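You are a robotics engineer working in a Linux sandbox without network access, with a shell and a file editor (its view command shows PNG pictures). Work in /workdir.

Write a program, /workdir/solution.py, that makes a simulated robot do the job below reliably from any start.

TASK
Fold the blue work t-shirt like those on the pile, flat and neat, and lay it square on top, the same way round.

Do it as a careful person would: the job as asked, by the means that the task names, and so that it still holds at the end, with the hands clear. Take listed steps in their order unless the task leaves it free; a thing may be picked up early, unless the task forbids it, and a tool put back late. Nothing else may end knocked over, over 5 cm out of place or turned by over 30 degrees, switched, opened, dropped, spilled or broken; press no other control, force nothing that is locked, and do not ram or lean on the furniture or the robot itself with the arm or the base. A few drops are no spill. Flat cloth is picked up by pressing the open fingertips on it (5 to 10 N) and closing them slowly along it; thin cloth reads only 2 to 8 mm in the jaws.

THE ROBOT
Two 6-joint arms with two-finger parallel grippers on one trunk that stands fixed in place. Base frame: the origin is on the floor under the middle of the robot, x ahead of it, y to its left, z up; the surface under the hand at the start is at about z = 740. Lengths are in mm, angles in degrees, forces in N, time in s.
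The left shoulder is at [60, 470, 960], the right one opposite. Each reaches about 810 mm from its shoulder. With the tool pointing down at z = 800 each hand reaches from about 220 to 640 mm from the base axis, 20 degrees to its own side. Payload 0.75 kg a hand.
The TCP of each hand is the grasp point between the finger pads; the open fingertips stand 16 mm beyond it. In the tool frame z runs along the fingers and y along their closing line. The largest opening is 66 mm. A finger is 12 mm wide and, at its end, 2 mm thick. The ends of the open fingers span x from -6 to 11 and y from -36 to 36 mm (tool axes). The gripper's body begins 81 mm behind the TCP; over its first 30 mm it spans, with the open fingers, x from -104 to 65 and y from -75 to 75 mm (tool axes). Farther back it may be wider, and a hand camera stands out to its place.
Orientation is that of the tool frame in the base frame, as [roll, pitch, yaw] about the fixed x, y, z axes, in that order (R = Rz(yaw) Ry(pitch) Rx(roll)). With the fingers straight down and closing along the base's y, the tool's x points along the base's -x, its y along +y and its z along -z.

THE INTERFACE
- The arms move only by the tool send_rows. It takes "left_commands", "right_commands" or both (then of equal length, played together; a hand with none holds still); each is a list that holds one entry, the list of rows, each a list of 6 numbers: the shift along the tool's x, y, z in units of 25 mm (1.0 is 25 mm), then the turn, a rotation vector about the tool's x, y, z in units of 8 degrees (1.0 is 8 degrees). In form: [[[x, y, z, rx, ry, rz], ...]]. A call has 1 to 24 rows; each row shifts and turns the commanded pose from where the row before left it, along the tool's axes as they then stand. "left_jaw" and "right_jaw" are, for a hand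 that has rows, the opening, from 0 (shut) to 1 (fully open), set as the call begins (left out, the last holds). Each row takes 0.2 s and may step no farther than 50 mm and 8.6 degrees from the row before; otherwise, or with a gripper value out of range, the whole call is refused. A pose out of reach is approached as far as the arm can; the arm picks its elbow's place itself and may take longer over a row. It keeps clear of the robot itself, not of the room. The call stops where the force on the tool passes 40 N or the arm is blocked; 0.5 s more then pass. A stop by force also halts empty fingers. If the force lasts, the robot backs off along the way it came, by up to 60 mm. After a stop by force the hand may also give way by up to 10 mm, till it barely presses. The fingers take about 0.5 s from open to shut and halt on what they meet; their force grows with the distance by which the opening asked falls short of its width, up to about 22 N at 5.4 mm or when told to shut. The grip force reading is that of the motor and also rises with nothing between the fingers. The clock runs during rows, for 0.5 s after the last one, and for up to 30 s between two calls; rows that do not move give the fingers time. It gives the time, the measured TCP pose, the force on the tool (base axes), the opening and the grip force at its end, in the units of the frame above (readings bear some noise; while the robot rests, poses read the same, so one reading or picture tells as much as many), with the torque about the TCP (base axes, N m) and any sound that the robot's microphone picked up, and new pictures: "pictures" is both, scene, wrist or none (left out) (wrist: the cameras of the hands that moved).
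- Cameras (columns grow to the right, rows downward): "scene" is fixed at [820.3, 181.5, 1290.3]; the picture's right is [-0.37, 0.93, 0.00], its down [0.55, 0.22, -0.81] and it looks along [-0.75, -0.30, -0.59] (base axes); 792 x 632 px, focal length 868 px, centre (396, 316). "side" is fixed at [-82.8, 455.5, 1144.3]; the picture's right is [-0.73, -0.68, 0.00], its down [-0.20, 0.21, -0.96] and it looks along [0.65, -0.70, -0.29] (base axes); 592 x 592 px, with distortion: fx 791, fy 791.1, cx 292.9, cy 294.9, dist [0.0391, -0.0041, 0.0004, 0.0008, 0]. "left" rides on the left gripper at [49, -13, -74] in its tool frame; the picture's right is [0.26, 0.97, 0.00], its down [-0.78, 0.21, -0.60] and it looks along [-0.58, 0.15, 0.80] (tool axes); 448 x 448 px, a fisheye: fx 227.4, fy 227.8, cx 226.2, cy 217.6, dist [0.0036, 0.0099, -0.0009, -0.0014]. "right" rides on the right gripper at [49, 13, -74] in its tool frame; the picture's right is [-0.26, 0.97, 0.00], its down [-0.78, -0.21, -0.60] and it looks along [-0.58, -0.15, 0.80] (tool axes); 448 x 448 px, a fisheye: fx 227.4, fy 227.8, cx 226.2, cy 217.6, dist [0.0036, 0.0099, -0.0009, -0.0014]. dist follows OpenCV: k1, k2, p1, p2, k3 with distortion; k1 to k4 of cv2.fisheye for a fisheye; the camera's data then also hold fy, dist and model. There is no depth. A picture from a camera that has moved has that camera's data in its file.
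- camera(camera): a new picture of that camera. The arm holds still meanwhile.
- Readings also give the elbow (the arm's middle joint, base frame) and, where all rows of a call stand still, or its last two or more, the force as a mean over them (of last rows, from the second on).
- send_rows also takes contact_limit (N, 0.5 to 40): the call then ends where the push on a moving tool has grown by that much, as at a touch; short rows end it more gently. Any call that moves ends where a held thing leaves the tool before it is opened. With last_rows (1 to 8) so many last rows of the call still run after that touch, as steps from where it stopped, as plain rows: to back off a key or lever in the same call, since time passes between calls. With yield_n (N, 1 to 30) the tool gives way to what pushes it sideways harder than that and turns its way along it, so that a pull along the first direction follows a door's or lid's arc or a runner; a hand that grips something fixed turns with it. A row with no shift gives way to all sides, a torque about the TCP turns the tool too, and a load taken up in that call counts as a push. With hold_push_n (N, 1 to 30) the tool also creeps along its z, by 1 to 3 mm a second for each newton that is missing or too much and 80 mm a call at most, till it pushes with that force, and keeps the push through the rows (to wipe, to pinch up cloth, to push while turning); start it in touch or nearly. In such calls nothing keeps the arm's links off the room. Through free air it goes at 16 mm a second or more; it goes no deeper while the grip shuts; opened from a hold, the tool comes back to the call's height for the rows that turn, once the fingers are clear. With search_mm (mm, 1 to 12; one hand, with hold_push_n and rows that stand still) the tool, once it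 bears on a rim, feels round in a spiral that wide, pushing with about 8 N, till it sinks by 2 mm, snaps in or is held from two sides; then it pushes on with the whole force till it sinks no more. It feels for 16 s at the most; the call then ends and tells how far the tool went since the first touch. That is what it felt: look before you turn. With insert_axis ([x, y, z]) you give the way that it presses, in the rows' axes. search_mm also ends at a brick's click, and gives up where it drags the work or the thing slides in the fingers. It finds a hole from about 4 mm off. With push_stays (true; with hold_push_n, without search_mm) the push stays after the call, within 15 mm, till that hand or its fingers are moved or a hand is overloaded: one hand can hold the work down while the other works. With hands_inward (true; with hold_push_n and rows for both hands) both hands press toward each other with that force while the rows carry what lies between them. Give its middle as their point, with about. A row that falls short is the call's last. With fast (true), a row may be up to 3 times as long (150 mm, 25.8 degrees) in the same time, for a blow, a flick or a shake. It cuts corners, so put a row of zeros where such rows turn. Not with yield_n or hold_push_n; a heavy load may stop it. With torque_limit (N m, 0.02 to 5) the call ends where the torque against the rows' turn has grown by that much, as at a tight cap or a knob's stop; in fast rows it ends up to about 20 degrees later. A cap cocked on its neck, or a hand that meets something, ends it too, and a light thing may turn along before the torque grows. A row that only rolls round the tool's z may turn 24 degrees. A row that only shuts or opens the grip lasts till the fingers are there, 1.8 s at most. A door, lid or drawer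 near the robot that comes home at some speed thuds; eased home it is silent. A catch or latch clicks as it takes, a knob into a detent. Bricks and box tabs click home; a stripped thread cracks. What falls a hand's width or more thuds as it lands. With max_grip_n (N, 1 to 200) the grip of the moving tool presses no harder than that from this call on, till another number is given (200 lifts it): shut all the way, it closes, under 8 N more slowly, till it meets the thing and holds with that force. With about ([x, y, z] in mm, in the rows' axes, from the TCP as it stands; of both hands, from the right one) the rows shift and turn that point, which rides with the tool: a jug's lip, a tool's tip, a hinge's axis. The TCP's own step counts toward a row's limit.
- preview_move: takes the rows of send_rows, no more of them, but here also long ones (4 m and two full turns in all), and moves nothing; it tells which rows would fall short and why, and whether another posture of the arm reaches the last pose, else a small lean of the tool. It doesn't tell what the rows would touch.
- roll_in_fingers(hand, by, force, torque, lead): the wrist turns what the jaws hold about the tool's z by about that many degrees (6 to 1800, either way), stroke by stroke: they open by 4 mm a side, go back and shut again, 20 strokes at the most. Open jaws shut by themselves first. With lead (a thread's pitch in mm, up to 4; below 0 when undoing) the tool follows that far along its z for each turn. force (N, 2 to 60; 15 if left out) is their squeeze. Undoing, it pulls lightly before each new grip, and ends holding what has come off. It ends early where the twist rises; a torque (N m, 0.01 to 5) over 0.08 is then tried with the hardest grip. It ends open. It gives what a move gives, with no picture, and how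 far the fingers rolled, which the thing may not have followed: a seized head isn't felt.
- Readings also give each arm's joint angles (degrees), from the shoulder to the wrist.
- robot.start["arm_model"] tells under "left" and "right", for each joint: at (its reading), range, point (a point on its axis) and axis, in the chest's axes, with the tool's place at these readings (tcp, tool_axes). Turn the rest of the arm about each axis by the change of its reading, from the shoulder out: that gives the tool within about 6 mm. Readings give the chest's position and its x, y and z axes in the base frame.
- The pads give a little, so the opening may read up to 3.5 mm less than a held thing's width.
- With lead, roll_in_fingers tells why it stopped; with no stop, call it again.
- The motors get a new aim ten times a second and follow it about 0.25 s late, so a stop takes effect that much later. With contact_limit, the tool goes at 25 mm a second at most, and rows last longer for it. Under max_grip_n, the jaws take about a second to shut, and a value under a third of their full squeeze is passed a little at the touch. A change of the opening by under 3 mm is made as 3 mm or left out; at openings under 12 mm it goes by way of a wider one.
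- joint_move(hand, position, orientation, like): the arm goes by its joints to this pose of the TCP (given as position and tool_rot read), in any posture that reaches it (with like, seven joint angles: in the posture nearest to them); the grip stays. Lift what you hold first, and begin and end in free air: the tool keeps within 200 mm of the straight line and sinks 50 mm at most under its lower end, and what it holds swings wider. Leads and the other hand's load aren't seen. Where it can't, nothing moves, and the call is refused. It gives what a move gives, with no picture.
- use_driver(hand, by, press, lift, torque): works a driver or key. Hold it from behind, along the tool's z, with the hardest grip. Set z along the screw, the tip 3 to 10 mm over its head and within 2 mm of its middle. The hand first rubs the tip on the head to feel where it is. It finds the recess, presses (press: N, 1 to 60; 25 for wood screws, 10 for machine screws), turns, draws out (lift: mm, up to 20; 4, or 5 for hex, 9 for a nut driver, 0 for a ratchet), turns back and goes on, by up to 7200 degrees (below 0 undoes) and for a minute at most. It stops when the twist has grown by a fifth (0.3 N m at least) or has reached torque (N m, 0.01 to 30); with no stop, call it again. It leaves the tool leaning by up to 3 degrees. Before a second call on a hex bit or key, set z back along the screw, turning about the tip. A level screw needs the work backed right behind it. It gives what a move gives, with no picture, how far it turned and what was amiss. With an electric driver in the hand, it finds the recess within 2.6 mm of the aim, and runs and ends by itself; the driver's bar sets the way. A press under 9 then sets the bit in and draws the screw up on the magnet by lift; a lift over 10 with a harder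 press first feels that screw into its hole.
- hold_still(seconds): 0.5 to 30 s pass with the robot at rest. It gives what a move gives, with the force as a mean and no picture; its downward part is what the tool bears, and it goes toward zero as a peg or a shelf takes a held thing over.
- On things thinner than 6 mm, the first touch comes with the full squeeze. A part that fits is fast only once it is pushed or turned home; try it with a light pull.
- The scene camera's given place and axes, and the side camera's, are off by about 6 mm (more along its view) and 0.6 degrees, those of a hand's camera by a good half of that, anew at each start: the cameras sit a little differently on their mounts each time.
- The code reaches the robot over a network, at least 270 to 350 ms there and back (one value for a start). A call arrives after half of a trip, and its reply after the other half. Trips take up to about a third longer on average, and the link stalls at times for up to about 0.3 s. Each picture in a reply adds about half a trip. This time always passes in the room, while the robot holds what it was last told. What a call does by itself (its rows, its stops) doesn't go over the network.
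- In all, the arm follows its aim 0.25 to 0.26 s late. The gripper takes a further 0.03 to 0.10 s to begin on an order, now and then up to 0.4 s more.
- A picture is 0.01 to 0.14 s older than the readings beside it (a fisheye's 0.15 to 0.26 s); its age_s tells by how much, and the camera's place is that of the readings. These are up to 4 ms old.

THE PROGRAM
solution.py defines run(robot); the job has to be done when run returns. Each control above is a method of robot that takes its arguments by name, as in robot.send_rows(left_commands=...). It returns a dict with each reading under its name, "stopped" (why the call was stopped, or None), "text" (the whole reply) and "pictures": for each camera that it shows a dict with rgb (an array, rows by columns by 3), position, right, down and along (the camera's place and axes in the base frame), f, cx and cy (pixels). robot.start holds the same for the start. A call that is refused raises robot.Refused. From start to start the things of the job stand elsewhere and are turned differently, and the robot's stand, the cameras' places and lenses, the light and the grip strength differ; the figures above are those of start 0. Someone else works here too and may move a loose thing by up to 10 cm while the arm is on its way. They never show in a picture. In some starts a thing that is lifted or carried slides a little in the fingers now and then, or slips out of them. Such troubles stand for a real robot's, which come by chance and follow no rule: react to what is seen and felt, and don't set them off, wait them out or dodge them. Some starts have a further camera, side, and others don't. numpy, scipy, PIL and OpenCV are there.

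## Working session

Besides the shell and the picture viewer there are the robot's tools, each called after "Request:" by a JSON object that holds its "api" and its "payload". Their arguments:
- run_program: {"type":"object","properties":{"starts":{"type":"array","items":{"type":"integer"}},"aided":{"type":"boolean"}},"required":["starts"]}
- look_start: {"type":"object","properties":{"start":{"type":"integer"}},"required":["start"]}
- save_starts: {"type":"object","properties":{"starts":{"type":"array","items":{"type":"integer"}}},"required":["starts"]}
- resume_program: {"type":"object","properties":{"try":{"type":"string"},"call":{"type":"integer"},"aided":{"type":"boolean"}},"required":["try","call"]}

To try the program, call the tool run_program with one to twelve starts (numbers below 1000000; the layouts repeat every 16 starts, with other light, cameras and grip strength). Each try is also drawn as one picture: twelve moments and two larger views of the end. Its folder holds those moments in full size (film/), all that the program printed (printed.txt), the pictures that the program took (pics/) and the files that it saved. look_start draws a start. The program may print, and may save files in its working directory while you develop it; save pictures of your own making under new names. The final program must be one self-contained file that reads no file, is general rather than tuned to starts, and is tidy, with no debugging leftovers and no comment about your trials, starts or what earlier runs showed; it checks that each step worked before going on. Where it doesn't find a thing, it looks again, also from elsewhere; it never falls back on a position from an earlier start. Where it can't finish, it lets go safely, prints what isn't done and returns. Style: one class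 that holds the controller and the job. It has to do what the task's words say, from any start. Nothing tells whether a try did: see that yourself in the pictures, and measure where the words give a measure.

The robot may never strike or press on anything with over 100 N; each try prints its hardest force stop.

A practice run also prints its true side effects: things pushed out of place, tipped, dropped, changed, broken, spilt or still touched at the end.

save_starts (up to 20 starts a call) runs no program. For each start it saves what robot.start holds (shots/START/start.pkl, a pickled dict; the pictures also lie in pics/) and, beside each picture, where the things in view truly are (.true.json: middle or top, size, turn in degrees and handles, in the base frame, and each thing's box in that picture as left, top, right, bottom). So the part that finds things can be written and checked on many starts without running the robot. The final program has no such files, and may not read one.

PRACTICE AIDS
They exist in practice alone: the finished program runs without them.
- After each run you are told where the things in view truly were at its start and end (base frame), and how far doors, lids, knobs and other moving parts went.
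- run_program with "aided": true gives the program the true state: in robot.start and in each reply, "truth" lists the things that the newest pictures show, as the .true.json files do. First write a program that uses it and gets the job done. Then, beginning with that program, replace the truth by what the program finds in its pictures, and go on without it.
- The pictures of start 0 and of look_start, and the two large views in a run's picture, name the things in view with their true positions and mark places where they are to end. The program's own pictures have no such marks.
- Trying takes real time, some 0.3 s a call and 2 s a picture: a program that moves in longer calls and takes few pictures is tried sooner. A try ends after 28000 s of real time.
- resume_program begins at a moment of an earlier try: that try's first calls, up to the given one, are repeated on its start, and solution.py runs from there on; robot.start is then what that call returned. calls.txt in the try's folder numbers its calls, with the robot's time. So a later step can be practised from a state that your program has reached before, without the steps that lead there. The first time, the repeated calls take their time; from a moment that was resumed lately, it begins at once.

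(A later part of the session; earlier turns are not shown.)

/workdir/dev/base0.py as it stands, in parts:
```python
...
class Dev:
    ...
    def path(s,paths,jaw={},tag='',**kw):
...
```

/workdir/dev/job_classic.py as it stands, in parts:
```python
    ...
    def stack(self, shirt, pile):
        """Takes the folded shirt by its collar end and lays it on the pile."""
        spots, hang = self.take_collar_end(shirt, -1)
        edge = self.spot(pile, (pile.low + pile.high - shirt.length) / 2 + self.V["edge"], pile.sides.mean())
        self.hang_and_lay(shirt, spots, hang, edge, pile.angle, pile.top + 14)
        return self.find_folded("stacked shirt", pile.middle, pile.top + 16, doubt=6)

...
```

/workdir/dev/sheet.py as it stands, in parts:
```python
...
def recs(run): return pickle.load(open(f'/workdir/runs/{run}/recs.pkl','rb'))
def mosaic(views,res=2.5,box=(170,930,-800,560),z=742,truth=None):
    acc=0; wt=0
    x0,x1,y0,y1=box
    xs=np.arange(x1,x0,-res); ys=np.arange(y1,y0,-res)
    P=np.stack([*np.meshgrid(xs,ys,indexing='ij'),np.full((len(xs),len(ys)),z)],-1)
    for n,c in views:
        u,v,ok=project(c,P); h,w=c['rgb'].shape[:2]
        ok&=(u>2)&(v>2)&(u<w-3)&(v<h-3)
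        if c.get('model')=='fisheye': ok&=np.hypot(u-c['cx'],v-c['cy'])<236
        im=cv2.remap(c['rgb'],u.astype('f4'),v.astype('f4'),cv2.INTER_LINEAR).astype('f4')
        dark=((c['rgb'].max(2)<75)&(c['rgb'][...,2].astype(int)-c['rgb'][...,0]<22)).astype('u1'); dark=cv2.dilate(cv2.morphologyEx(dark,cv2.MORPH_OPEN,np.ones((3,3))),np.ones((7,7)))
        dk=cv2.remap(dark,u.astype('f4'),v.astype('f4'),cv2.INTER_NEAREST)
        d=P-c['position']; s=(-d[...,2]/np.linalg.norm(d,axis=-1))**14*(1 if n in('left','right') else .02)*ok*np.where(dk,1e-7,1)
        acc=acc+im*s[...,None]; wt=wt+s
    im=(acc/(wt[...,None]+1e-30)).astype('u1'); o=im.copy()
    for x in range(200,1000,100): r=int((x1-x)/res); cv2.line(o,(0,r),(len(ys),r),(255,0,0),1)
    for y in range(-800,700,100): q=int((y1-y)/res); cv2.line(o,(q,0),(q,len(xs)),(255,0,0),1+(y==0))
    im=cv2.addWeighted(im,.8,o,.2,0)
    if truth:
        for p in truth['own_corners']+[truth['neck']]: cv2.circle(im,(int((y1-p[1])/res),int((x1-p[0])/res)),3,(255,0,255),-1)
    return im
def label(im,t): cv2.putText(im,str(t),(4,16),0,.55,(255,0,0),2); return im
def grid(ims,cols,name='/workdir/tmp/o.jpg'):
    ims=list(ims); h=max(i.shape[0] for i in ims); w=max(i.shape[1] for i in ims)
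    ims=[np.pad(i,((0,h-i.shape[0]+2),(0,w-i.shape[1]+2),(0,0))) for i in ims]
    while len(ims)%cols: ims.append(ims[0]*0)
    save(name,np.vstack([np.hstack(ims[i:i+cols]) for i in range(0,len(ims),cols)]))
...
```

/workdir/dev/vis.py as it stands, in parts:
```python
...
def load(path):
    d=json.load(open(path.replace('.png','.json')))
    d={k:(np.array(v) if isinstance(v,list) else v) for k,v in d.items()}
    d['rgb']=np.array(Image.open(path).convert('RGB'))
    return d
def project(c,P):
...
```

```bash
cd /workdir; for k in $(seq 60 71); do echo $k $(ls runs/031_start$k/pics/*.png | tail -5 | xargs -n1 basename) ; done; ls runs/031_start60/film; cat runs/031_start60/printed.txt; python3 -c "
from PIL import Image
import glob
print(Image.open('/workdir/runs/031_start60/film.png').size)
for f in sorted(glob.glob('/workdir/runs/031_start60/film/*')): print(f, Image.open(f).size)
"
```

```text
60 129_right.png 135_right.png 136_right.png 142_right.png 143_right.png
61 095_right.png 101_right.png 102_right.png 109_right.png 110_right.png
62 122_right.png 128_right.png 129_right.png 135_right.png 137_right.png
63 127_right.png 133_right.png 135_right.png 140_right.png 142_right.png
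64 121_right.png 127_right.png 128_right.png 134_right.png 135_right.png
65 138_right.png 143_right.png 145_right.png 150_right.png 152_right.png
66 129_right.png 135_right.png 136_right.png 142_right.png 143_right.png
67 137_right.png 143_right.png 144_right.png 150_right.png 151_right.png
68 121_right.png 127_right.png 128_right.png 134_right.png 135_right.png
69 129_right.png 135_right.png 136_right.png 142_right.png 143_right.png
70 128_right.png 134_right.png 135_right.png 141_right.png 142_right.png
71 123_right.png 129_right.png 130_right.png 136_right.png 137_right.png
00_0s.png
01_18s.png
02_40s.png
03_62s.png
04_82s.png
05_103s.png
06_122s.png
07_148s.png
08_179s.png
09_229s.png
10_272s.png
11_303s.png
The shirt lies folded on the pile.
(1280, 1000)
/workdir/runs/031_start60/film/00_0s.png (640, 400)
/workdir/runs/031_start60/film/01_18s.png (640, 400)
/workdir/runs/031_start60/film/02_40s.png (640, 400)
/workdir/runs/031_start60/film/03_62s.png (640, 400)
/workdir/runs/031_start60/film/04_82s.png (640, 400)
/workdir/runs/031_start60/film/05_103s.png (640, 400)
/workdir/runs/031_start60/film/06_122s.png (640, 400)
/workdir/runs/031_start60/film/07_148s.png (640, 400)
/workdir/runs/031_start60/film/08_179s.png (640, 400)
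/workdir/runs/031_start60/film/09_229s.png (640, 400)
/workdir/runs/031_start60/film/10_272s.png (640, 400)
/workdir/runs/031_start60/film/11_303s.png (640, 400)
```

View /workdir/runs/031_start60/film.png

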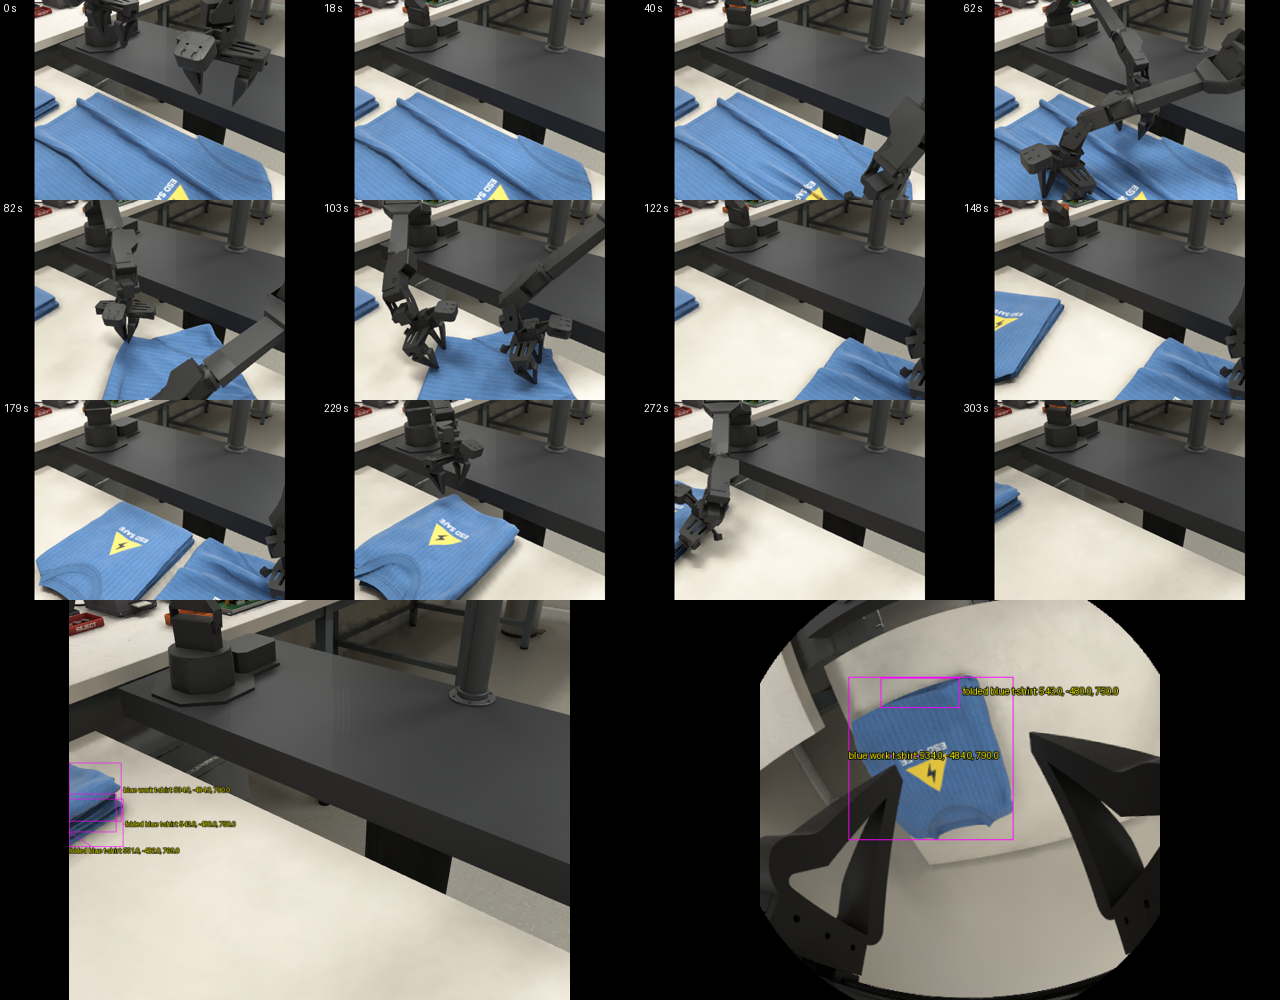

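```bash
cd /workdir; cat > dev/judge31.py <<'E'
import sys; sys.path.insert(0,'/workdir/dev')
from sheet import *
T={60:(551,-482,-85,534,-484,719,-477),61:(447,-427,-88,427,-423,614,-419),62:(451,-581,-85,437,-584,614,-573),63:(486,-530,-89,469,-529,655,-533),64:(450,-531,-90,438,-532,614,-537),65:(464,-624,-88,449,-624,626,-620),66:(455,-525,-86,434,-526,618,-520),67:(477,-576,-89,473,-573,654,-577),68:(509,-541,-90,504,-537,689,-541),69:(516,-627,-90,499,-627,680,-639),70:(461,-614,-91,441,-615,611,-628),71:(472,-579,-91,452,-574,630,-585)}
def raw(ks):
    out=[]
    for k in ks:
        for f in sorted(glob.glob(f'/workdir/runs/031_start{k}/pics/*_right.png'))[-2:]:
            out.append(label(load(f)['rgb'].copy(),k))
    grid(out,4)
def top(ks):
    out=[]
    for k in ks:
        x,y,yaw,mx,my,nx,ny=T[k]; res=1.0
        box=(x-250,x+250,y-210,y+210)
        V=[('right',load(f)) for f in sorted(glob.glob(f'/workdir/runs/031_start{k}/pics/*_right.png'))[-2:]]
        im=mosaic(V,res=res,box=box,z=795)
        a=np.radians(yaw+90); R=np.array([[np.cos(a),-np.sin(a)],[np.sin(a),np.cos(a)]])
        px=lambda p:(int((box[3]-p[1])/res),int((box[1]-p[0])/res))
        for g,col in((0,(255,0,0)),(15,(255,160,0)),(-25,(0,255,0))):
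            C=np.array([[1,1],[1,-1],[-1,-1],[-1,1]])*[186+g,143+g]@R.T+[x,y]
            cv2.polylines(im,[np.array([px(p) for p in C])],True,col,1)
        cv2.circle(im,px((nx,ny)),3,(255,0,255),-1)
        out.append(label(im,k))
    grid(out,3)
if __name__=='__main__':
    globals()[sys.argv[1]]([int(a) for a in sys.argv[2:]])
E
python3 dev/judge31.py top 60 61 62 63 64 65; cp tmp/o.jpg tmp/j1.jpg; python3 dev/judge31.py top 66 67 68 69 70 71; cp tmp/o.jpg tmp/j2.jpg
```

```text
(no output)
```

View /workdir/tmp/j1.jpg

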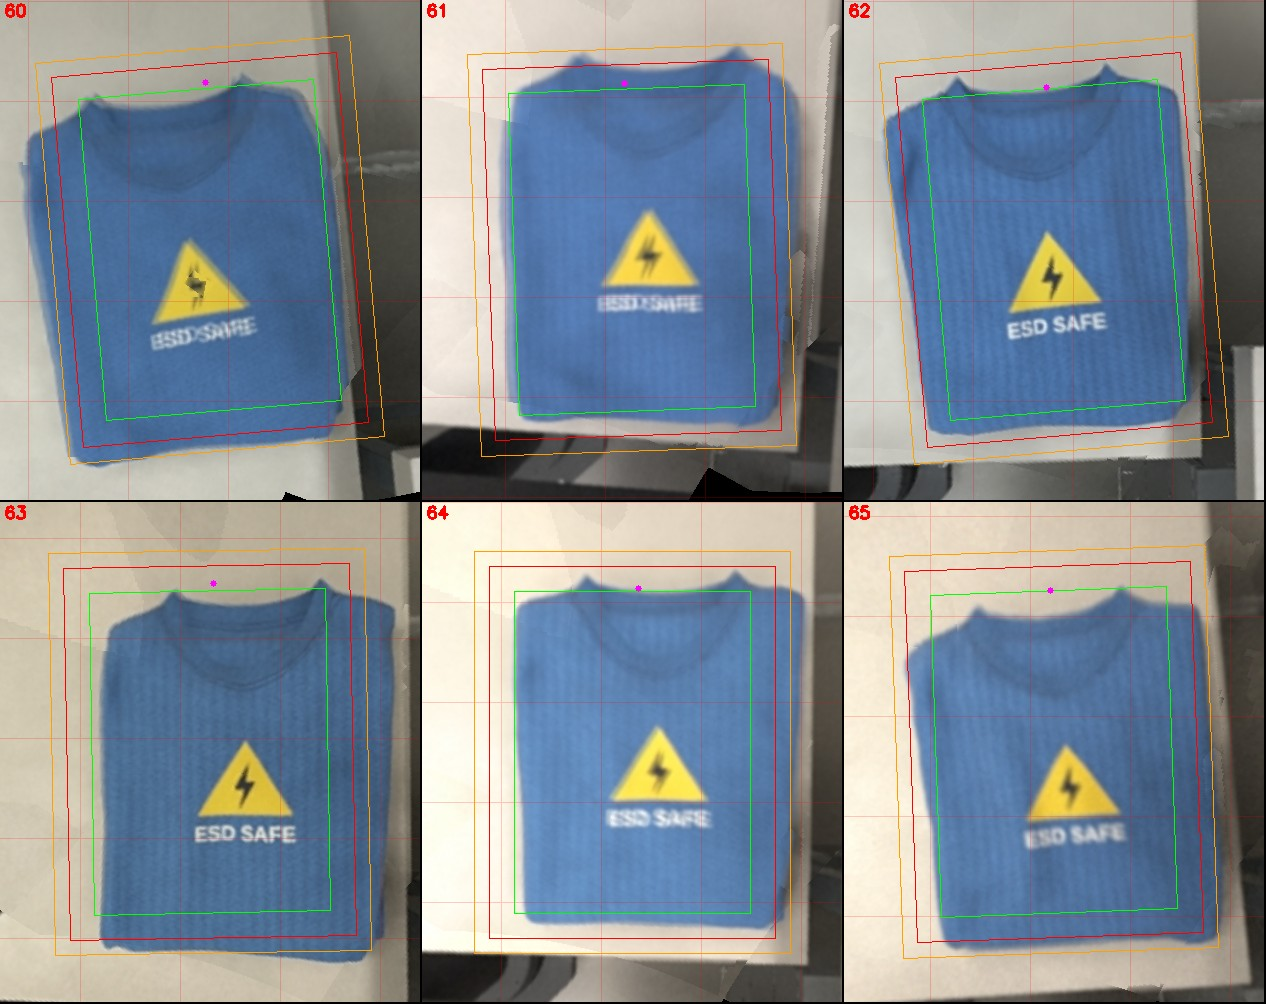

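View /workdir/tmp/j2.jpg

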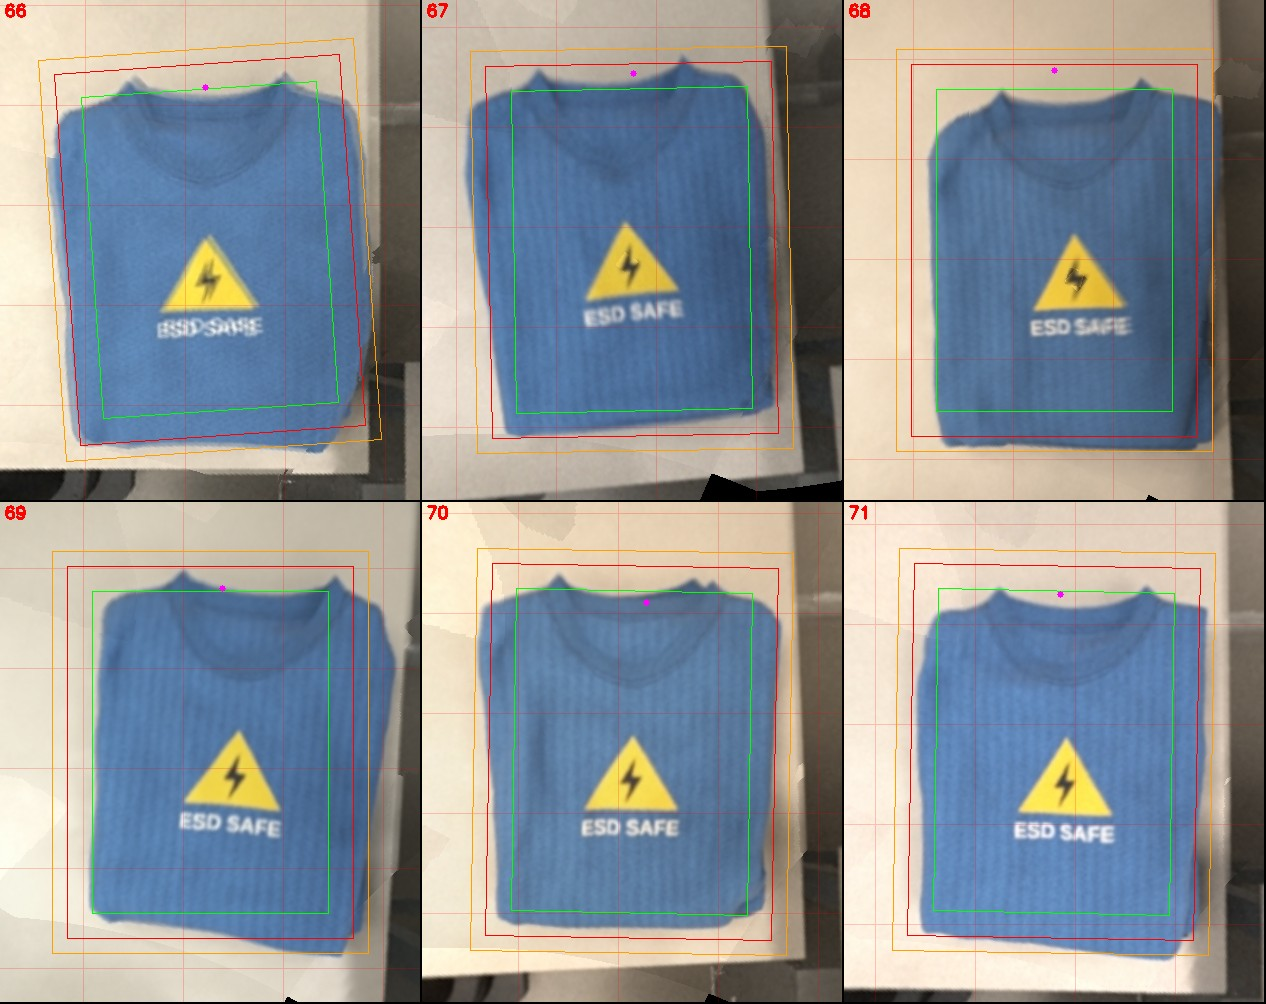

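```bash
cd /workdir; cat > dev/judge31b.py <<'E'
import sys; sys.path.insert(0,'/workdir/dev')
from sheet import *
from judge31 import T
def plan(c,box,z):
    x0,x1,y0,y1=box
    xs=np.arange(x1,x0,-1.); ys=np.arange(y1,y0,-1.)
    P=np.stack([*np.meshgrid(xs,ys,indexing='ij'),np.full((len(xs),len(ys)),z)],-1)
    u,v,ok=project(c,P)
    return cv2.remap(c['rgb'],u.astype('f4'),v.astype('f4'),cv2.INTER_CUBIC)
def mask(im):
    f=im.astype(float); m=((f[...,2]-f[...,0])>28).astype('u1')
    m=cv2.morphologyEx(m,cv2.MORPH_OPEN,np.ones((3,3)))
    cs,_=cv2.findContours(m,cv2.RETR_EXTERNAL,cv2.CHAIN_APPROX_NONE)
    o=np.zeros_like(m); cv2.drawContours(o,[max(cs,key=cv2.contourArea)],-1,1,-1); return o
out=[]
for k in T:
    x,y,yaw,mx,my,nx,ny=T[k]
    box=(x-270,x+270,y-230,y+230)
    V=[('right',load(f)) for f in sorted(glob.glob(f'/workdir/runs/031_start{k}/pics/*_right.png'))[-2:]]
    im=mosaic(V,res=1.,box=box,z=795); m=mask(im)
    # collar tips: highest points left and right of the middle
    r,c=np.nonzero(m); cx=c.mean()
    top=np.array([np.argmax(m[:,j]) if m[:,j].any() else 999 for j in range(m.shape[1])],float)
    sm=cv2.blur(top[None],(61,1))[0]; d=top-np.minimum(sm,top+40)
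    L=slice(int(cx-105),int(cx-45)); R=slice(int(cx+45),int(cx+105))
    jl=L.start+np.argmin(top[L]); jr=R.start+np.argmin(top[R])
    mid=(jl+jr)/2; back=top[int(mid)-4:int(mid)+5].mean()
    # shift so that the back of the collar sits on the true neck point, turned to the pile's axes
    a=np.radians(yaw+90); Rm=np.array([[np.cos(a),-np.sin(a)],[np.sin(a),np.cos(a)]])
    n=(np.array([nx,ny])-[x,y])@Rm
    Y=np.argmax(im.astype(int)[...,0]*0+((im[...,0].astype(int)-im[...,2])>70)*m,0)
    yel=((im[...,0].astype(int)-im[...,2])>70)&(m>0); yr,yc=np.nonzero(yel)
    ang=np.arctan2(yc.mean()-mid,yr.mean()-back)
    # own axes of the fold from its smallest rectangle
    (_, _),(w,h),t=cv2.minAreaRect(np.c_[c,r].astype('f4')); t=(t+45)%90-45
    M=cv2.getRotationMatrix2D((mid,back),t,1); M[:,2]+=[230-n[1]-mid,270-n[0]-back]
    im2=cv2.warpAffine(im,M,(460,540)); m2=cv2.warpAffine(m,M,(460,540),flags=0)
    rows=np.nonzero(m2.sum(1)>140)[0]; cols=np.nonzero(m2.sum(0)>170)[0]
    r2,c2=np.nonzero(m2)
    body=[np.nonzero(m2[i])[0][[0,-1]] for i in range(rows[0]+35,rows[-1]-35)]; body=np.array(body)
    print(k,'collar w',jr-jl,'turn %.1f vs pile %d'%(-t,yaw+90),'| len',r2.max()-r2.min(),'width med',np.median(body[:,1]-body[:,0]),'max',c2.max()-c2.min(),
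      '| left med %+.0f max %+.0f'%(230-143-np.median(body[:,0]),230-143-c2.min()),'right med %+.0f max %+.0f'%(np.median(body[:,1])-373,c2.max()-373),
      'far %+.0f'%(270-186-r2.min()),'near med %+.0f max %+.0f'%(rows[-1]-456,r2.max()-456),'collar off %.0f'%(230-n[1]-np.median(body.mean(1))))
    for g,col in((0,(255,0,0)),(15,(255,160,0)),(-25,(0,255,0))):
        cv2.rectangle(im2,(230-143-g,270-186-g),(230+143+g,270+186+g),col,1)
    out.append(label(im2[50:490,50:410].copy(),k))
grid(out,4)
E
cd dev; python3 judge31b.py
```

```text
/workdir/dev/judge31b.py:33: RuntimeWarning: Mean of empty slice.
  ang=np.arctan2(yc.mean()-mid,yr.mean()-back)
numpy/_core/_methods.py:144: RuntimeWarning: invalid value encountered in scalar divide
  ret = ret.dtype.type(ret / rcount)
Traceback (most recent call last):
  File "/workdir/dev/judge31b.py", line 40, in <module>
    body=[np.nonzero(m2[i])[0][[0,-1]] for i in range(rows[0]+35,rows[-1]-35)]; body=np.array(body)
                                                      ~~~~^^^
IndexError: index 0 is out of bounds for axis 0 with size 0
```

View /workdir/tmp/o.jpg

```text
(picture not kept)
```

```bash
cd /workdir/dev; python3 - <<'E'
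s=open('sheet.py').read()
s2=s.replace("def mosaic(views,res=2.5,box=(170,930,-800,560),z=742,truth=None):","def mosaic(views,res=2.5,box=(170,930,-800,560),z=742,truth=None,lines=True):").replace("    im=cv2.addWeighted(im,.8,o,.2,0)\n","    if lines: im=cv2.addWeighted(im,.8,o,.2,0)\n")
open('sheet.py','w').write(s2)
s=open('judge31b.py').read().replace("z=795); m=","z=795,lines=False); m=")
open('judge31b.py','w').write(s)
E
python3 judge31b.py && cp ../tmp/o.jpg ../tmp/j3.jpg
```

```text
60 collar w 155 turn 7.3 vs pile 5 | len 366 width med 297.0 max 308 | left med -7 max -1 right med +19 max +23 far +0 near med -9 max -6 collar off -3
61 collar w 158 turn -1.1 vs pile 2 | len 376 width med 285.0 max 295 | left med +4 max +10 right med -5 max -1 far +4 near med -3 max +0 collar off 4
62 collar w 150 turn 4.0 vs pile 5 | len 361 width med 284.0 max 296 | left med -11 max +0 right med +9 max +10 far -2 near med -14 max -9 collar off -4
63 collar w 148 turn -2.3 vs pile 1 | len 379 width med 282.5 max 290 | left med -13 max -8 right med +11 max +12 far +10 near med -8 max -3 collar off -7
64 collar w 149 turn -1.4 vs pile 0 | len 353 width med 277.0 max 287 | left med -10 max -6 right med +2 max +7 far -1 near med -20 max -18 collar off -0
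65 collar w 143 turn 5.1 vs pile 2 | len 356 width med 288.0 max 297 | left med -7 max +1 right med +8 max +10 far -3 near med -24 max -13 collar off -6
66 collar w 155 turn 2.2 vs pile 4 | len 374 width med 303.0 max 314 | left med +0 max +7 right med +16 max +21 far -7 near med -5 max +9 collar off -1
67 collar w 145 turn 5.1 vs pile 1 | len 360 width med 287.0 max 299 | left med -3 max +3 right med +4 max +10 far +9 near med -22 max -21 collar off 1
68 collar w 141 turn -0.0 vs pile 0 | len 363 width med 274.0 max 288 | left med -7 max -3 right med -4 max +5 far +16 near med -28 max -25 collar off -2
69 collar w 154 turn -5.2 vs pile 0 | len 374 width med 282.5 max 294 | left med -9 max -4 right med +5 max +12 far +0 near med -12 max +2 collar off 4
70 collar w 133 turn -1.7 vs pile -1 | len 346 width med 279.0 max 298 | left med -26 max -12 right med +19 max +24 far -19 near med -10 max -7 collar off -11
71 collar w 148 turn -0.4 vs pile -1 | len 370 width med 279.0 max 287 | left med +1 max +7 right med -8 max -6 far -8 near med -9 max +6 collar off 9
```

View /workdir/tmp/j3.jpg

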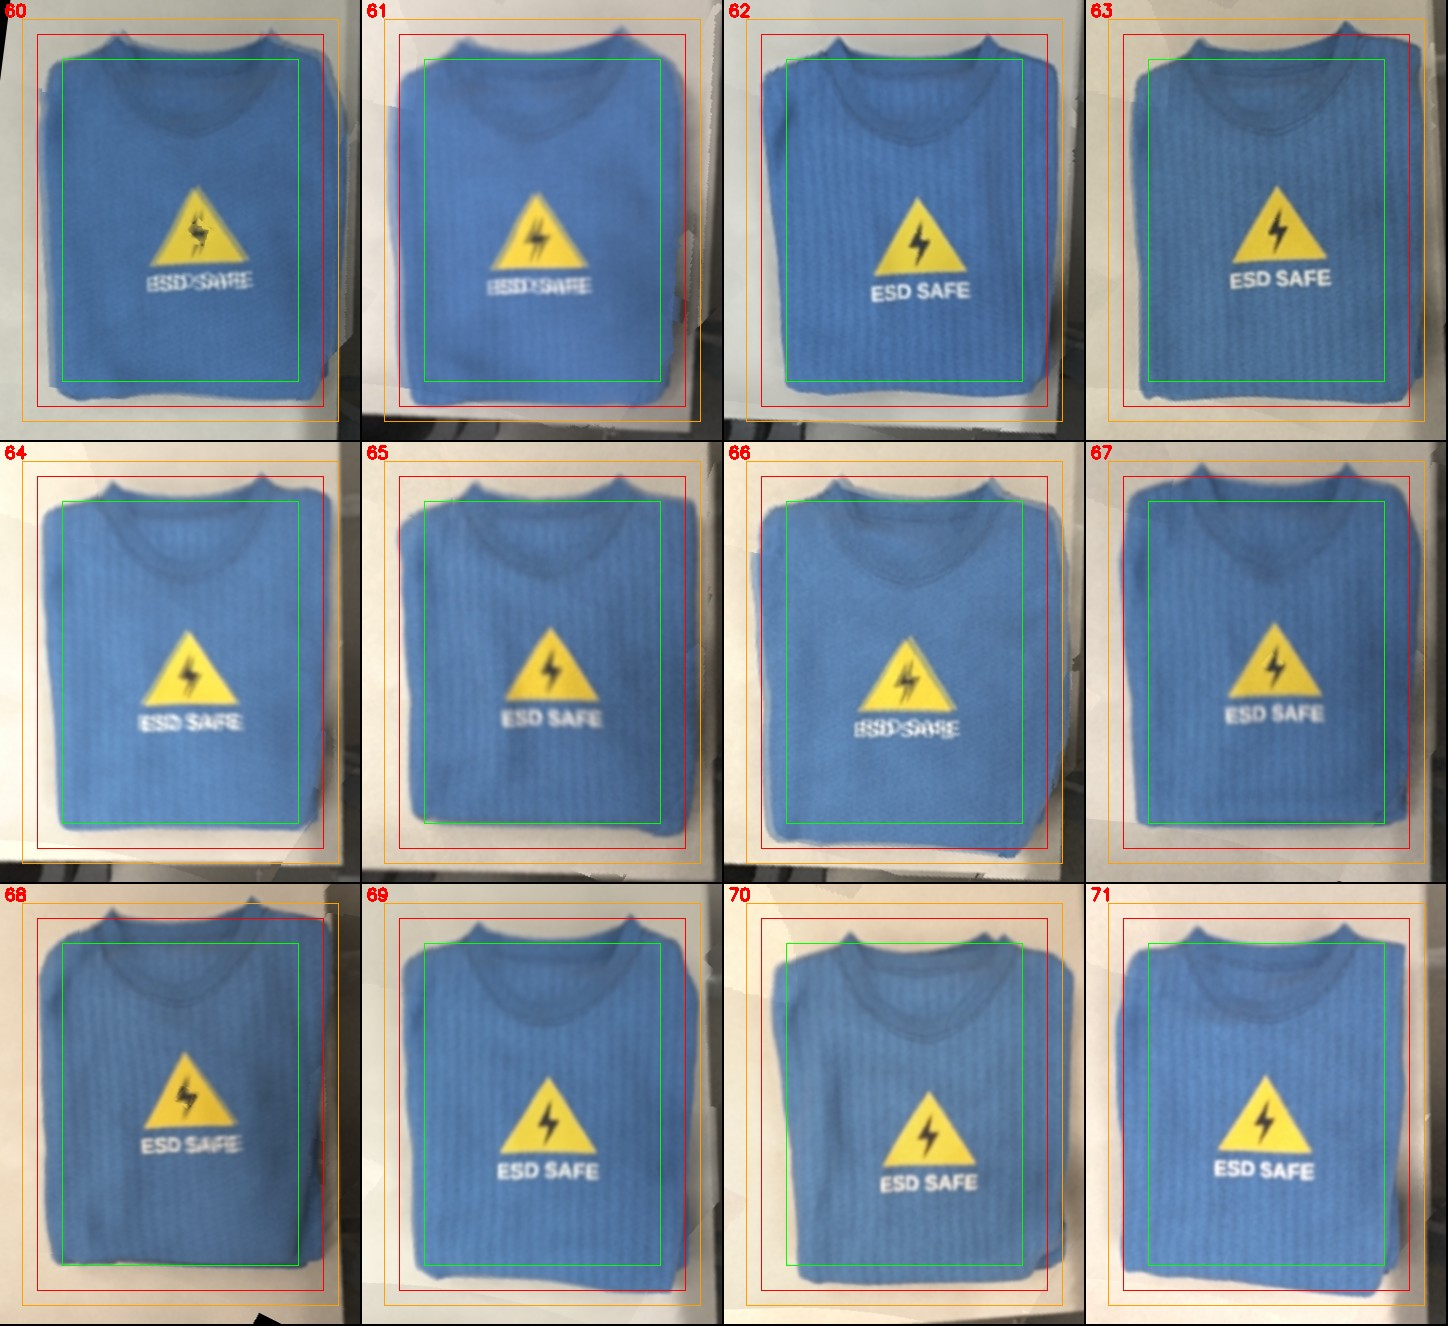

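```bash
cd /workdir; wc -l solution.py; cat solution.py | head -420
```

```text
962 solution.py
"""Folds the t-shirt like those on the pile and lays it on top.

The shirt is halved by hanging it from its waist and laying it down hem first. It is then hung from
one side fold and laid on the pile so that both sides end underneath. That takes both arms, so the
pile is slid to where both reach it and is slid back afterwards.

Lengths are in mm and angles in degrees. Places on a garment are (up, right) from its chest print.
"""
from types import SimpleNamespace

import cv2
import numpy as np
from scipy import ndimage
from scipy.spatial import cKDTree
from scipy.spatial.transform import Rotation, Slerp

HANDS = ("left", "right")
SIDE = {"left": 1.0, "right": -1.0}
UP = np.array([0.0, 0.0, 1.0])

# The robot
TIP = np.array([2.5, 0.0, 16.0])  # middle of the fingertips, in the tool frame
UPPER_ARM, FOREARM, HAND = 305.9, 300.0, 199.7
REACH = 586.0  # from shoulder to wrist
GRIP = 25.0
ONE_LAYER, TWO_LAYERS = 1.3, 4.5  # least openings of jaws that hold so much cloth

# The table
TABLE = 740.0
CLOTH = TABLE + 2.0
FRONT = 262.0  # x of the line near the table's edge along which a held shirt is raised
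CELL = 2.5
GRID = np.stack(np.meshgrid(np.arange(170, 930, CELL), np.arange(-900, 640, CELL), indexing="ij"), -1)

# Places that both arms reach
WAIST_Y = 50.0  # where the waist has to lie to be taken
CROSS_FOLD_FROM, CROSS_FOLD_ANGLE = np.array([205.0, 278.0]), 119.0  # the near hand as the hem comes down
ASIDE, ASIDE_ANGLE = np.array([330.0, 143.0]), 96.0  # the near hand while the shirt waits for the pile
PILE_PLACE = np.array([409.0, -41.0])

# Sliding the pile
BEND = 0.25  # tightest bend of its way, in degrees a millimetre
FRICTION_RADIUS = 125.0
# A loose shirt on top creeps ahead for as long as the pile slides, so that push is brisk and the shirt is laid with an
# allowance (creep, a share of the way). The fingers lean clear of it and aim a little beyond, as they trail their command.
BARE_PUSH = SimpleNamespace(lean=18, pace=1, beyond=0, creep=0.0)
LOADED_PUSH = SimpleNamespace(lean=32, pace=2, beyond=7, creep=0.014)

# Folding
WAIST_SPAN = 397.0  # between the hands that hold the waist
WAIST_INSET = (42.0, -55.0)  # from the near and the far side seam
# The way of the held side fold: for its waist end and its collar end, (right, height) from a side of the pile.
# It is lowered to the right side, with heights counted from one pile's width over the top, ...
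HANGING = ((-193, 216), (-205, 216))
LOWERING = (((-167, 186), (-179, 186)), ((35, 17), (-21, 13)), ((35, 2), (-21, -2)))
TURNING = (((-60, -95), (-60, -50)), ((-140, -170), (-135, -125)))
# ... and ends at the left side, with heights counted from the top.
LANDING = (((55, 50), (39, 50)), ((25, 27), (9, 27)))


def unit(v):
    v = np.asarray(v, float)
    return v / (np.linalg.norm(v, axis=-1, keepdims=True) + 1e-12)


def turn(axis, degrees):
    return Rotation.from_rotvec(np.asarray(axis, float) * np.radians(degrees)).as_matrix()


def bearing(v):
    return float(np.degrees(np.arctan2(v[1], v[0])))


def heading(degrees):
    return np.array([np.cos(np.radians(degrees)), np.sin(np.radians(degrees))])


def lifted(xy, z):
    return np.array([xy[0], xy[1], z], float)


def tool_axes(yaw=0.0, lean=0.0, toward=0.0):
    """Fingers down, turned by yaw, then leant so that they point toward the given bearing."""
    return turn(lifted(heading(toward - 90), 0), lean) @ turn(UP, yaw) @ np.diag([-1.0, 1.0, -1.0])


class Unfinished(Exception):
    """A step of the job can't be done."""


class Missed(Unfinished):
    """The shirt wasn't caught, but still lies so that the step can begin anew."""


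class ShirtFolder:
    """The controller of both arms, and the job."""

    def __init__(self, robot):
        self.robot = robot
        self.reading = robot.start
        self.shoulder = {h: np.array([60.0, 470.0 * SIDE[h], 960.0]) for h in HANDS}
        self.joint_error = {h: np.zeros(6) for h in HANDS}
        self.mount_error = {c: np.zeros(6) for c in (*HANDS, "scene", "side")}
        self.aim = {h: self.read_pose(h) for h in HANDS}
        self.goal = {h: self.tip_pose(h) for h in HANDS}
        self.level = {h: 0.0 for h in HANDS}
        self.adrift = set()
        self.pile = self.topmost = self.home = None
        self.push = BARE_PUSH

    # ---- kinematics

    def read_pose(self, hand):
        axes = Rotation.from_euler("xyz", self.reading[hand + "_tool_rot"], degrees=True).as_matrix()
        return np.array(self.reading[hand + "_position"], float), axes

    def joint_lines(self, hand, tcp, axes):
        """Direction of, and a point on, each joint's axis for this tool pose (elbow up)."""
        shoulder = self.shoulder[hand]
        wrist = tcp - HAND * axes[:, 2]
        span = min(np.linalg.norm(wrist - shoulder), UPPER_ARM + FOREARM - 0.1)
        out = unit(wrist - shoulder)
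        across = unit(np.cross(UP, out))
        along = (span ** 2 + UPPER_ARM ** 2 - FOREARM ** 2) / (2 * span)
        elbow = shoulder + along * out + np.sqrt(UPPER_ARM ** 2 - along ** 2) * np.cross(out, across)
        forearm = unit(wrist - elbow)
        return [(UP, shoulder), (across, shoulder), (across, elbow), (forearm, wrist),
                (unit(np.cross(forearm, axes[:, 2])), wrist), (axes[:, 2], wrist)]

    @staticmethod
    def displaced(lines, errors, position, axes):
        for (axis, point), error in zip(lines[::-1], errors[::-1]):
            rotation = turn(axis, error)
            position, axes = point + rotation @ (position - point), rotation @ axes
        return position, axes

    def true_tip(self, hand, tcp, axes):
        return self.displaced(self.joint_lines(hand, tcp, axes), self.joint_error[hand], tcp + axes @ TIP, axes)

    def tip_pose(self, hand):
        return self.true_tip(hand, *self.read_pose(hand))

    def motor_pose(self, hand, tip, axes):
        """The pose to command so that the fingertips truly come to this one."""
        tcp, rot = tip - axes @ TIP, axes
        for _ in range(3):
            rot = axes @ self.true_tip(hand, tcp, rot)[1].T @ rot
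            tcp = tcp + tip - self.true_tip(hand, tcp, rot)[0]
        return tcp, rot

    def limits(self, hand, tcp, axes):
        """By how much a commanded pose overstretches the arm, and by how much it leaves the wrist too straight."""
        lines = self.joint_lines(hand, tcp, axes)
        across, elbow, forearm, wrist = lines[1][0], lines[2][1], *lines[3]
        rise = np.degrees(np.arcsin((elbow[2] - self.shoulder[hand][2]) / UPPER_ARM))
        bend = np.degrees(np.arctan2(np.cross(forearm, axes[:, 2]) @ across, forearm @ axes[:, 2]))
        stretch = np.linalg.norm(wrist - self.shoulder[hand]) - REACH
        return max(stretch, 3 * (11.5 - rise), 2 * (bend - 118)), 12 - bend

    def reachable(self, hand, tip, axes):
        return max(self.limits(hand, *self.motor_pose(hand, tip, axes))) <= 0

    def within_reach(self, hand, tip, axes):
        """The command for this pose, with the tool leant, and at last drawn in, as far as the arm needs."""
        out = unit((tip - self.shoulder[hand]) * [1, 1, 0])
        outward, inward = turn(np.cross(out, UP), 0.5), turn(np.cross(out, UP), -0.5)
        for _ in range(3):
            tcp, rot = self.motor_pose(hand, tip, axes)
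            point = tcp + rot @ TIP
            for tries in range(400):
                stretch, straight = self.limits(hand, point - rot @ TIP, rot)
                if stretch <= 0 and straight <= 0:
                    break
                if stretch > 0 and straight > -1:
                    point = point - 2 * unit(point - self.shoulder[hand])
                else:
                    rot = (outward if stretch > 0 else inward) @ rot
            if tries < 3:
                break
            axes = self.true_tip(hand, point - rot @ TIP, rot)[1]
        return point - rot @ TIP, rot

    def pitched(self, hand, tip, axes, line, steepest=75):
        """This pose, tilted no more than the arm's reach asks for; if that will do, about the line of this bearing."""
        out = unit((tip - self.shoulder[hand])[:2])
        square = heading(line + 90) * np.sign(heading(line + 90) @ out)
        options = []
        for share in np.linspace(0, 1, 5):
            hinge = lifted(heading(bearing(square + share * (out - square)) - 90), 0)
            for pitch in np.arange(0, steepest + share * (84 - steepest) + 1, 3):
                pose = tip, turn(hinge, pitch) @ axes
                stretch, straight = self.limits(hand, *self.motor_pose(hand, *pose))
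                options.append((max(stretch + 8, straight), len(options), pose))
                if options[-1][0] < 0:
                    return pose
        return min(options)[2]

    def pinch_pose(self, hand, xy, yaw, height, least_lean):
        """Fingertips level on this point, leaning as nearly toward the given bearing as the arm's reach allows."""
        radial = bearing(lifted(xy, 0) - self.shoulder[hand])
        tip, yaw = lifted(xy, height - 14), min(yaw, radial + 155)
        for share in np.linspace(0, 1, 9):
            toward = yaw + share * (radial - yaw)
            for lean in (*np.arange(least_lean, 28 + 20 * share, 2.0), *np.arange(least_lean - 2, -1, -2.0)):
                axes = tool_axes(toward, lean, toward)
                if self.reachable(hand, tip, axes) and self.reachable(hand, tip + 50 * UP, axes):
                    return lifted(xy, height), axes
        return None

    # ---- motion

    def follow(self, paths, jaw=None, hold=0, pictures=None, **options):
        """Plays true fingertip poses, one list a hand and all equally long, a row each."""
        aims = {h: [self.aim[h]] + [self.within_reach(h, *pose) for pose in path] for h, path in paths.items()}
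        steps = {h: [self.aim[h]] for h in paths}
        for i in range(len(next(iter(paths.values())))):
            count = max(self.rows_needed(a[i], a[i + 1], 49.0) for a in aims.values())
            for hand, a in aims.items():
                steps[hand] += self.between(a[i], a[i + 1], count)
        rows = {hand: self.rows(poses) + [[0.0] * 6] * hold for hand, poses in steps.items()}
        for hand, poses in steps.items():
            self.aim[hand], self.goal[hand] = poses[-1], paths[hand][-1]
        total = len(next(iter(rows.values())))
        for first in range(0, total, 24):
            call = dict(options)
            for hand in paths:
                call[hand + "_commands"] = [rows[hand][first:first + 24]]
                if jaw is not None:
                    call[hand + "_jaw"] = jaw
            if pictures and first + 24 >= total:
                call["pictures"] = pictures
            self.reading = self.robot.send_rows(**call)
            if self.reading["stopped"] or "out of reach" in self.reading["text"]:
                for hand in paths:
                    self.aim[hand], self.goal[hand] = self.read_pose(hand), self.tip_pose(hand)
                self.adrift |= set(paths)
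                return False
        return True

    def is_clear(self, *legs):
        """Whether the arms can go through these poses without meeting each other or the trunk."""
        call = {hand + "_commands": [self.rows([self.aim[hand]] + [self.within_reach(hand, *leg[hand]) for leg in legs])]
                for hand in legs[0]}
        return "fall short" not in self.robot.preview_move(**call)["text"]

    @staticmethod
    def rows(poses):
        return [np.r_[r.T @ (q - p) / 25, Rotation.from_matrix(r.T @ s).as_rotvec(degrees=True) / 8].round(5).tolist()
                for (p, r), (q, s) in zip(poses, poses[1:])]

    @staticmethod
    def rows_needed(a, b, step, spin=8.4):
        angle = np.degrees(Rotation.from_matrix(a[1].T @ b[1]).magnitude())
        return max(1, int(np.ceil(max(np.linalg.norm(b[0] - a[0]) / step, angle / spin))))

    @staticmethod
    def between(a, b, count):
        shares = np.arange(1, count + 1) / count
        axes = Slerp([0, 1], Rotation.from_matrix([a[1], b[1]]))(shares).as_matrix()
        return [(a[0] + (b[0] - a[0]) * s, r) for s, r in zip(shares, axes)]

    def move(self, *legs, step=42.0, **options):
        """Goes straight through the given poses; each leg is a dict from hand to pose."""
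        paths = {hand: [] for hand in legs[0]}
        at = {hand: self.goal[hand] for hand in paths}
        for leg in legs:
            count = max(self.rows_needed(at[h], leg[h], step, 7.8) for h in paths)
            for hand in paths:
                paths[hand] += self.between(at[hand], leg[hand], count)
            at = leg
        return self.follow(paths, **options)

    def descend(self, poses, **options):
        """Comes down through free air, where a hand that was stopped earlier can tell its commanded pose anew."""
        if self.move(poses, **options) and self.adrift & set(poses):
            for hand in self.adrift & set(poses):
                tcp, axes = self.read_pose(hand)
                self.aim[hand] = tcp - 4 * UP, self.aim[hand][1]
            self.adrift -= set(poses)
            self.move(poses)

    def shifted(self, hands, shift):
        return {h: (self.goal[h][0] + shift, self.goal[h][1]) for h in hands}

    # ---- pictures

    @staticmethod
    def rays(picture, pixels):
        a = (pixels[:, 0] - picture["cx"]) / picture["f"]
        b = (pixels[:, 1] - picture["cy"]) / picture.get("fy", picture["f"])
        k = picture.get("dist")
        if picture.get("model") == "fisheye":
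            radius = np.hypot(a, b) + 1e-9
            angle = radius
            for _ in range(5):
                angle = radius / np.polyval([k[3], k[2], k[1], k[0], 1], angle ** 2)
            return np.stack([np.sin(angle) * a / radius, np.sin(angle) * b / radius, np.cos(angle)], 1)
        if k is not None and len(a):
            a, b = cv2.undistortPoints(np.stack([a, b], 1)[:, None], np.eye(3), np.array(k, float))[:, 0].T
        return unit(np.stack([a, b, np.ones_like(a)], 1))

    def views(self):
        """The pictures of the last reply, each with what is needed to place its camera."""
        found = []
        for name, picture in self.reading["pictures"].items():
            view = dict(name=name, picture=picture, play=np.zeros(6), origin=np.array(picture["position"], float),
                        axes=np.array([picture["right"], picture["down"], picture["along"]], float).T)
            view["colours"] = self.colours(picture)
            if name in HANDS:
                view["lines"] = self.joint_lines(name, *self.read_pose(name))
            if view["colours"]:
                found.append(view)
        return found

    def camera_pose(self, view):
        error = self.mount_error[view["name"]]
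        origin, axes = view["origin"] + view["axes"] @ error[:3], view["axes"] @ turn(error[3:], 1.0)
        if "lines" in view:
            return self.displaced(view["lines"], self.joint_error[view["name"]] + view["play"], origin, axes)
        return origin, axes

    def on_plane(self, view, rays, height=CLOTH):
        origin, axes = self.camera_pose(view)
        d = rays @ axes.T
        return origin[:2] + d[:, :2] * ((height - origin[2]) / np.minimum(d[:, 2], -1e-3))[:, None]

    def pixels(self, view, points):
        """Where points of the room lie in a hand camera's picture."""
        picture = view["picture"]
        origin, axes = self.camera_pose(view)
        x, y, z = np.moveaxis((points - origin) @ axes, -1, 0)
        radius = np.hypot(x, y) + 1e-9
        angle = np.arctan2(radius, z)
        scale = angle * np.polyval([*picture["dist"][::-1], 1], angle ** 2) / radius
        return picture["cx"] + picture["f"] * scale * x, picture["cy"] + picture["fy"] * scale * y

    @staticmethod
    def colours(picture):
        """How much each pixel is cloth rather than table, and print rather than cloth; None if no cloth shows."""
        image = cv2.GaussianBlur(picture["rgb"].astype("f4"), (0, 0), 0.8)
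        red, green, blue = image.transpose(2, 0, 1)
        total = red + green + blue + 30
        inside = np.zeros(red.shape, bool)
        inside[3:-3, 3:-3] = True
        if picture.get("model") == "fisheye":
            v, u = np.indices(red.shape)
            inside &= np.hypot(u - picture["cx"], v - picture["cy"]) < 238
        blueness, yellowness = blue - red, (red + green) / 2 - blue
        sure = (blueness / total > 0.12) & (blue > 70) & inside
        if sure.sum() < 200:
            return None
        cloth = np.median(image[sure], 0)
        light = (blueness / total < 0.03) & (green > 1.15 * cloth[1]) & inside
        if light.sum() < 200:
            return None
        table = np.median(image[light], 0)
        shirt = (blueness / total > 0.09) & (blue > 0.4 * cloth[2])
        tint = (green - blue) / total
        yellow = (tint > np.median(tint[light]) + 0.035) & (red > 110)
        labels = ndimage.label(yellow)[0]
        surrounded = ndimage.grey_closing(shirt, size=(61, 1)) | ndimage.grey_closing(shirt, size=(1, 61))
        yellow &= (np.bincount(labels.ravel(), surrounded.ravel()) > 0.6 * np.bincount(labels.ravel()))[labels]
        low = (cloth[0] + cloth[1]) / 2 - cloth[2]
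        high = np.median(yellowness[yellow & inside]) if (yellow & inside).sum() > 30 else np.inf
        vivid = ndimage.binary_dilation(-tint > 0.55 * np.median(-tint[sure]))
        return SimpleNamespace(
            cloth=(blueness - table[2] + table[0]) / (cloth[2] - cloth[0] - table[2] + table[0]), vivid=vivid,
            print=(yellowness - low) / (high - low) * ndimage.binary_dilation(yellow, iterations=2),
            blue=shirt, table=(green > 0.72 * table[1]) & (blueness / total < 0.04) & ~yellow,
            dark=(blue < 0.6 * cloth[2]) & (red < 0.45 * table[0]) & (blueness / total < 0.09), inside=inside)

    @staticmethod
    def edges(colours):
        """Sub-pixel points on the cloth's outline (kind 0) and the print's (kind 1), with outward normals."""

        def at(field, points):
            return ndimage.map_coordinates(field.astype("f4"), points.T[::-1], order=1, mode="nearest")

        found = [(np.zeros(0), np.zeros((0, 2)), np.zeros((0, 2)))]
        for kind, field in enumerate((colours.cloth, colours.print)):
            contours = cv2.findContours((field > 0.5).astype("u1"), cv2.RETR_EXTERNAL, cv2.CHAIN_APPROX_NONE)[0]
            contours = [c[:, 0] for c in contours if len(c) > 40]
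            if not contours:
                continue
            points = np.vstack(contours)[::3].astype(float)
            dv, du = np.gradient(cv2.GaussianBlur(field, (0, 0), 1.5))
            normals = -unit(np.stack([at(du, points), at(dv, points)], 1))
            profile = np.stack([at(field, points + normals * s) for s in np.arange(-4, 4.1, 0.5)], 1)
            high, low = profile[:, :2].mean(1, keepdims=True), profile[:, -2:].mean(1, keepdims=True)
            points += normals * (np.clip((profile - low) / (high - low + 1e-6), 0, 1).sum(1, keepdims=True) / 2 - 4.25)
            outer, inner = points + 4 * normals, points - 4 * normals
            good = at(colours.inside, outer) * at(colours.inside, inner) > 0.99
            good &= (at(colours.blue, outer) if kind else at(colours.table, outer) * at(colours.blue, inner)) > 0.9
            found.append((np.full(good.sum(), kind), points[good], normals[good]))
        return tuple(np.concatenate(part) for part in zip(*found))

    def calibrate(self, views, wanted):
        """Fits the joints' zero errors and the cameras' mounts so that all views show the shirt in one place."""
        used = []
        for view in views:
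            kind, pixels, normals = self.edges(view["colours"])
            rays = self.rays(view["picture"], pixels)
            xy = self.on_plane(view, rays)
            keep = (rays @ view["axes"][2] < -0.35) & wanted(xy)
            if keep.sum() > 15:
                pixels, normals = pixels[keep], normals[keep]
                steps = (0, normals[:, ::-1] * [1, -1], normals)
                used.append((view, kind[keep], [self.rays(view["picture"], pixels + s) for s in steps]))
        unknowns = [(self.joint_error[h], i, s) for h in HANDS for i, s in enumerate((0.8, 0.6, 0.7, 3, 3, 3))]
        for name, error in self.mount_error.items():
            spread = (2, 2, 2, 0.25, 0.25, 0.25) if name in HANDS else (3.5, 3.5, 6, 0.35, 0.35, 0.35)
            unknowns += [(error, i, s) for i, s in enumerate(spread)]
        unknowns += [(v["play"], i, 0.25) for v, _, _ in used if "lines" in v for i in (3, 4, 5)]
        firmness = np.array([s for _, _, s in unknowns], float) ** -2
        for gate in (60, 45, 30, 20, 12, 8, 6, 5):
            seen = []
            for view, kind, (rays, along, outward) in used:
                xy = self.on_plane(view, rays)
                normals = unit(self.on_plane(view, along) - xy)[:, ::-1] * [1, -1]
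                pixel = np.sum(normals * (self.on_plane(view, outward) - xy), 1)
```

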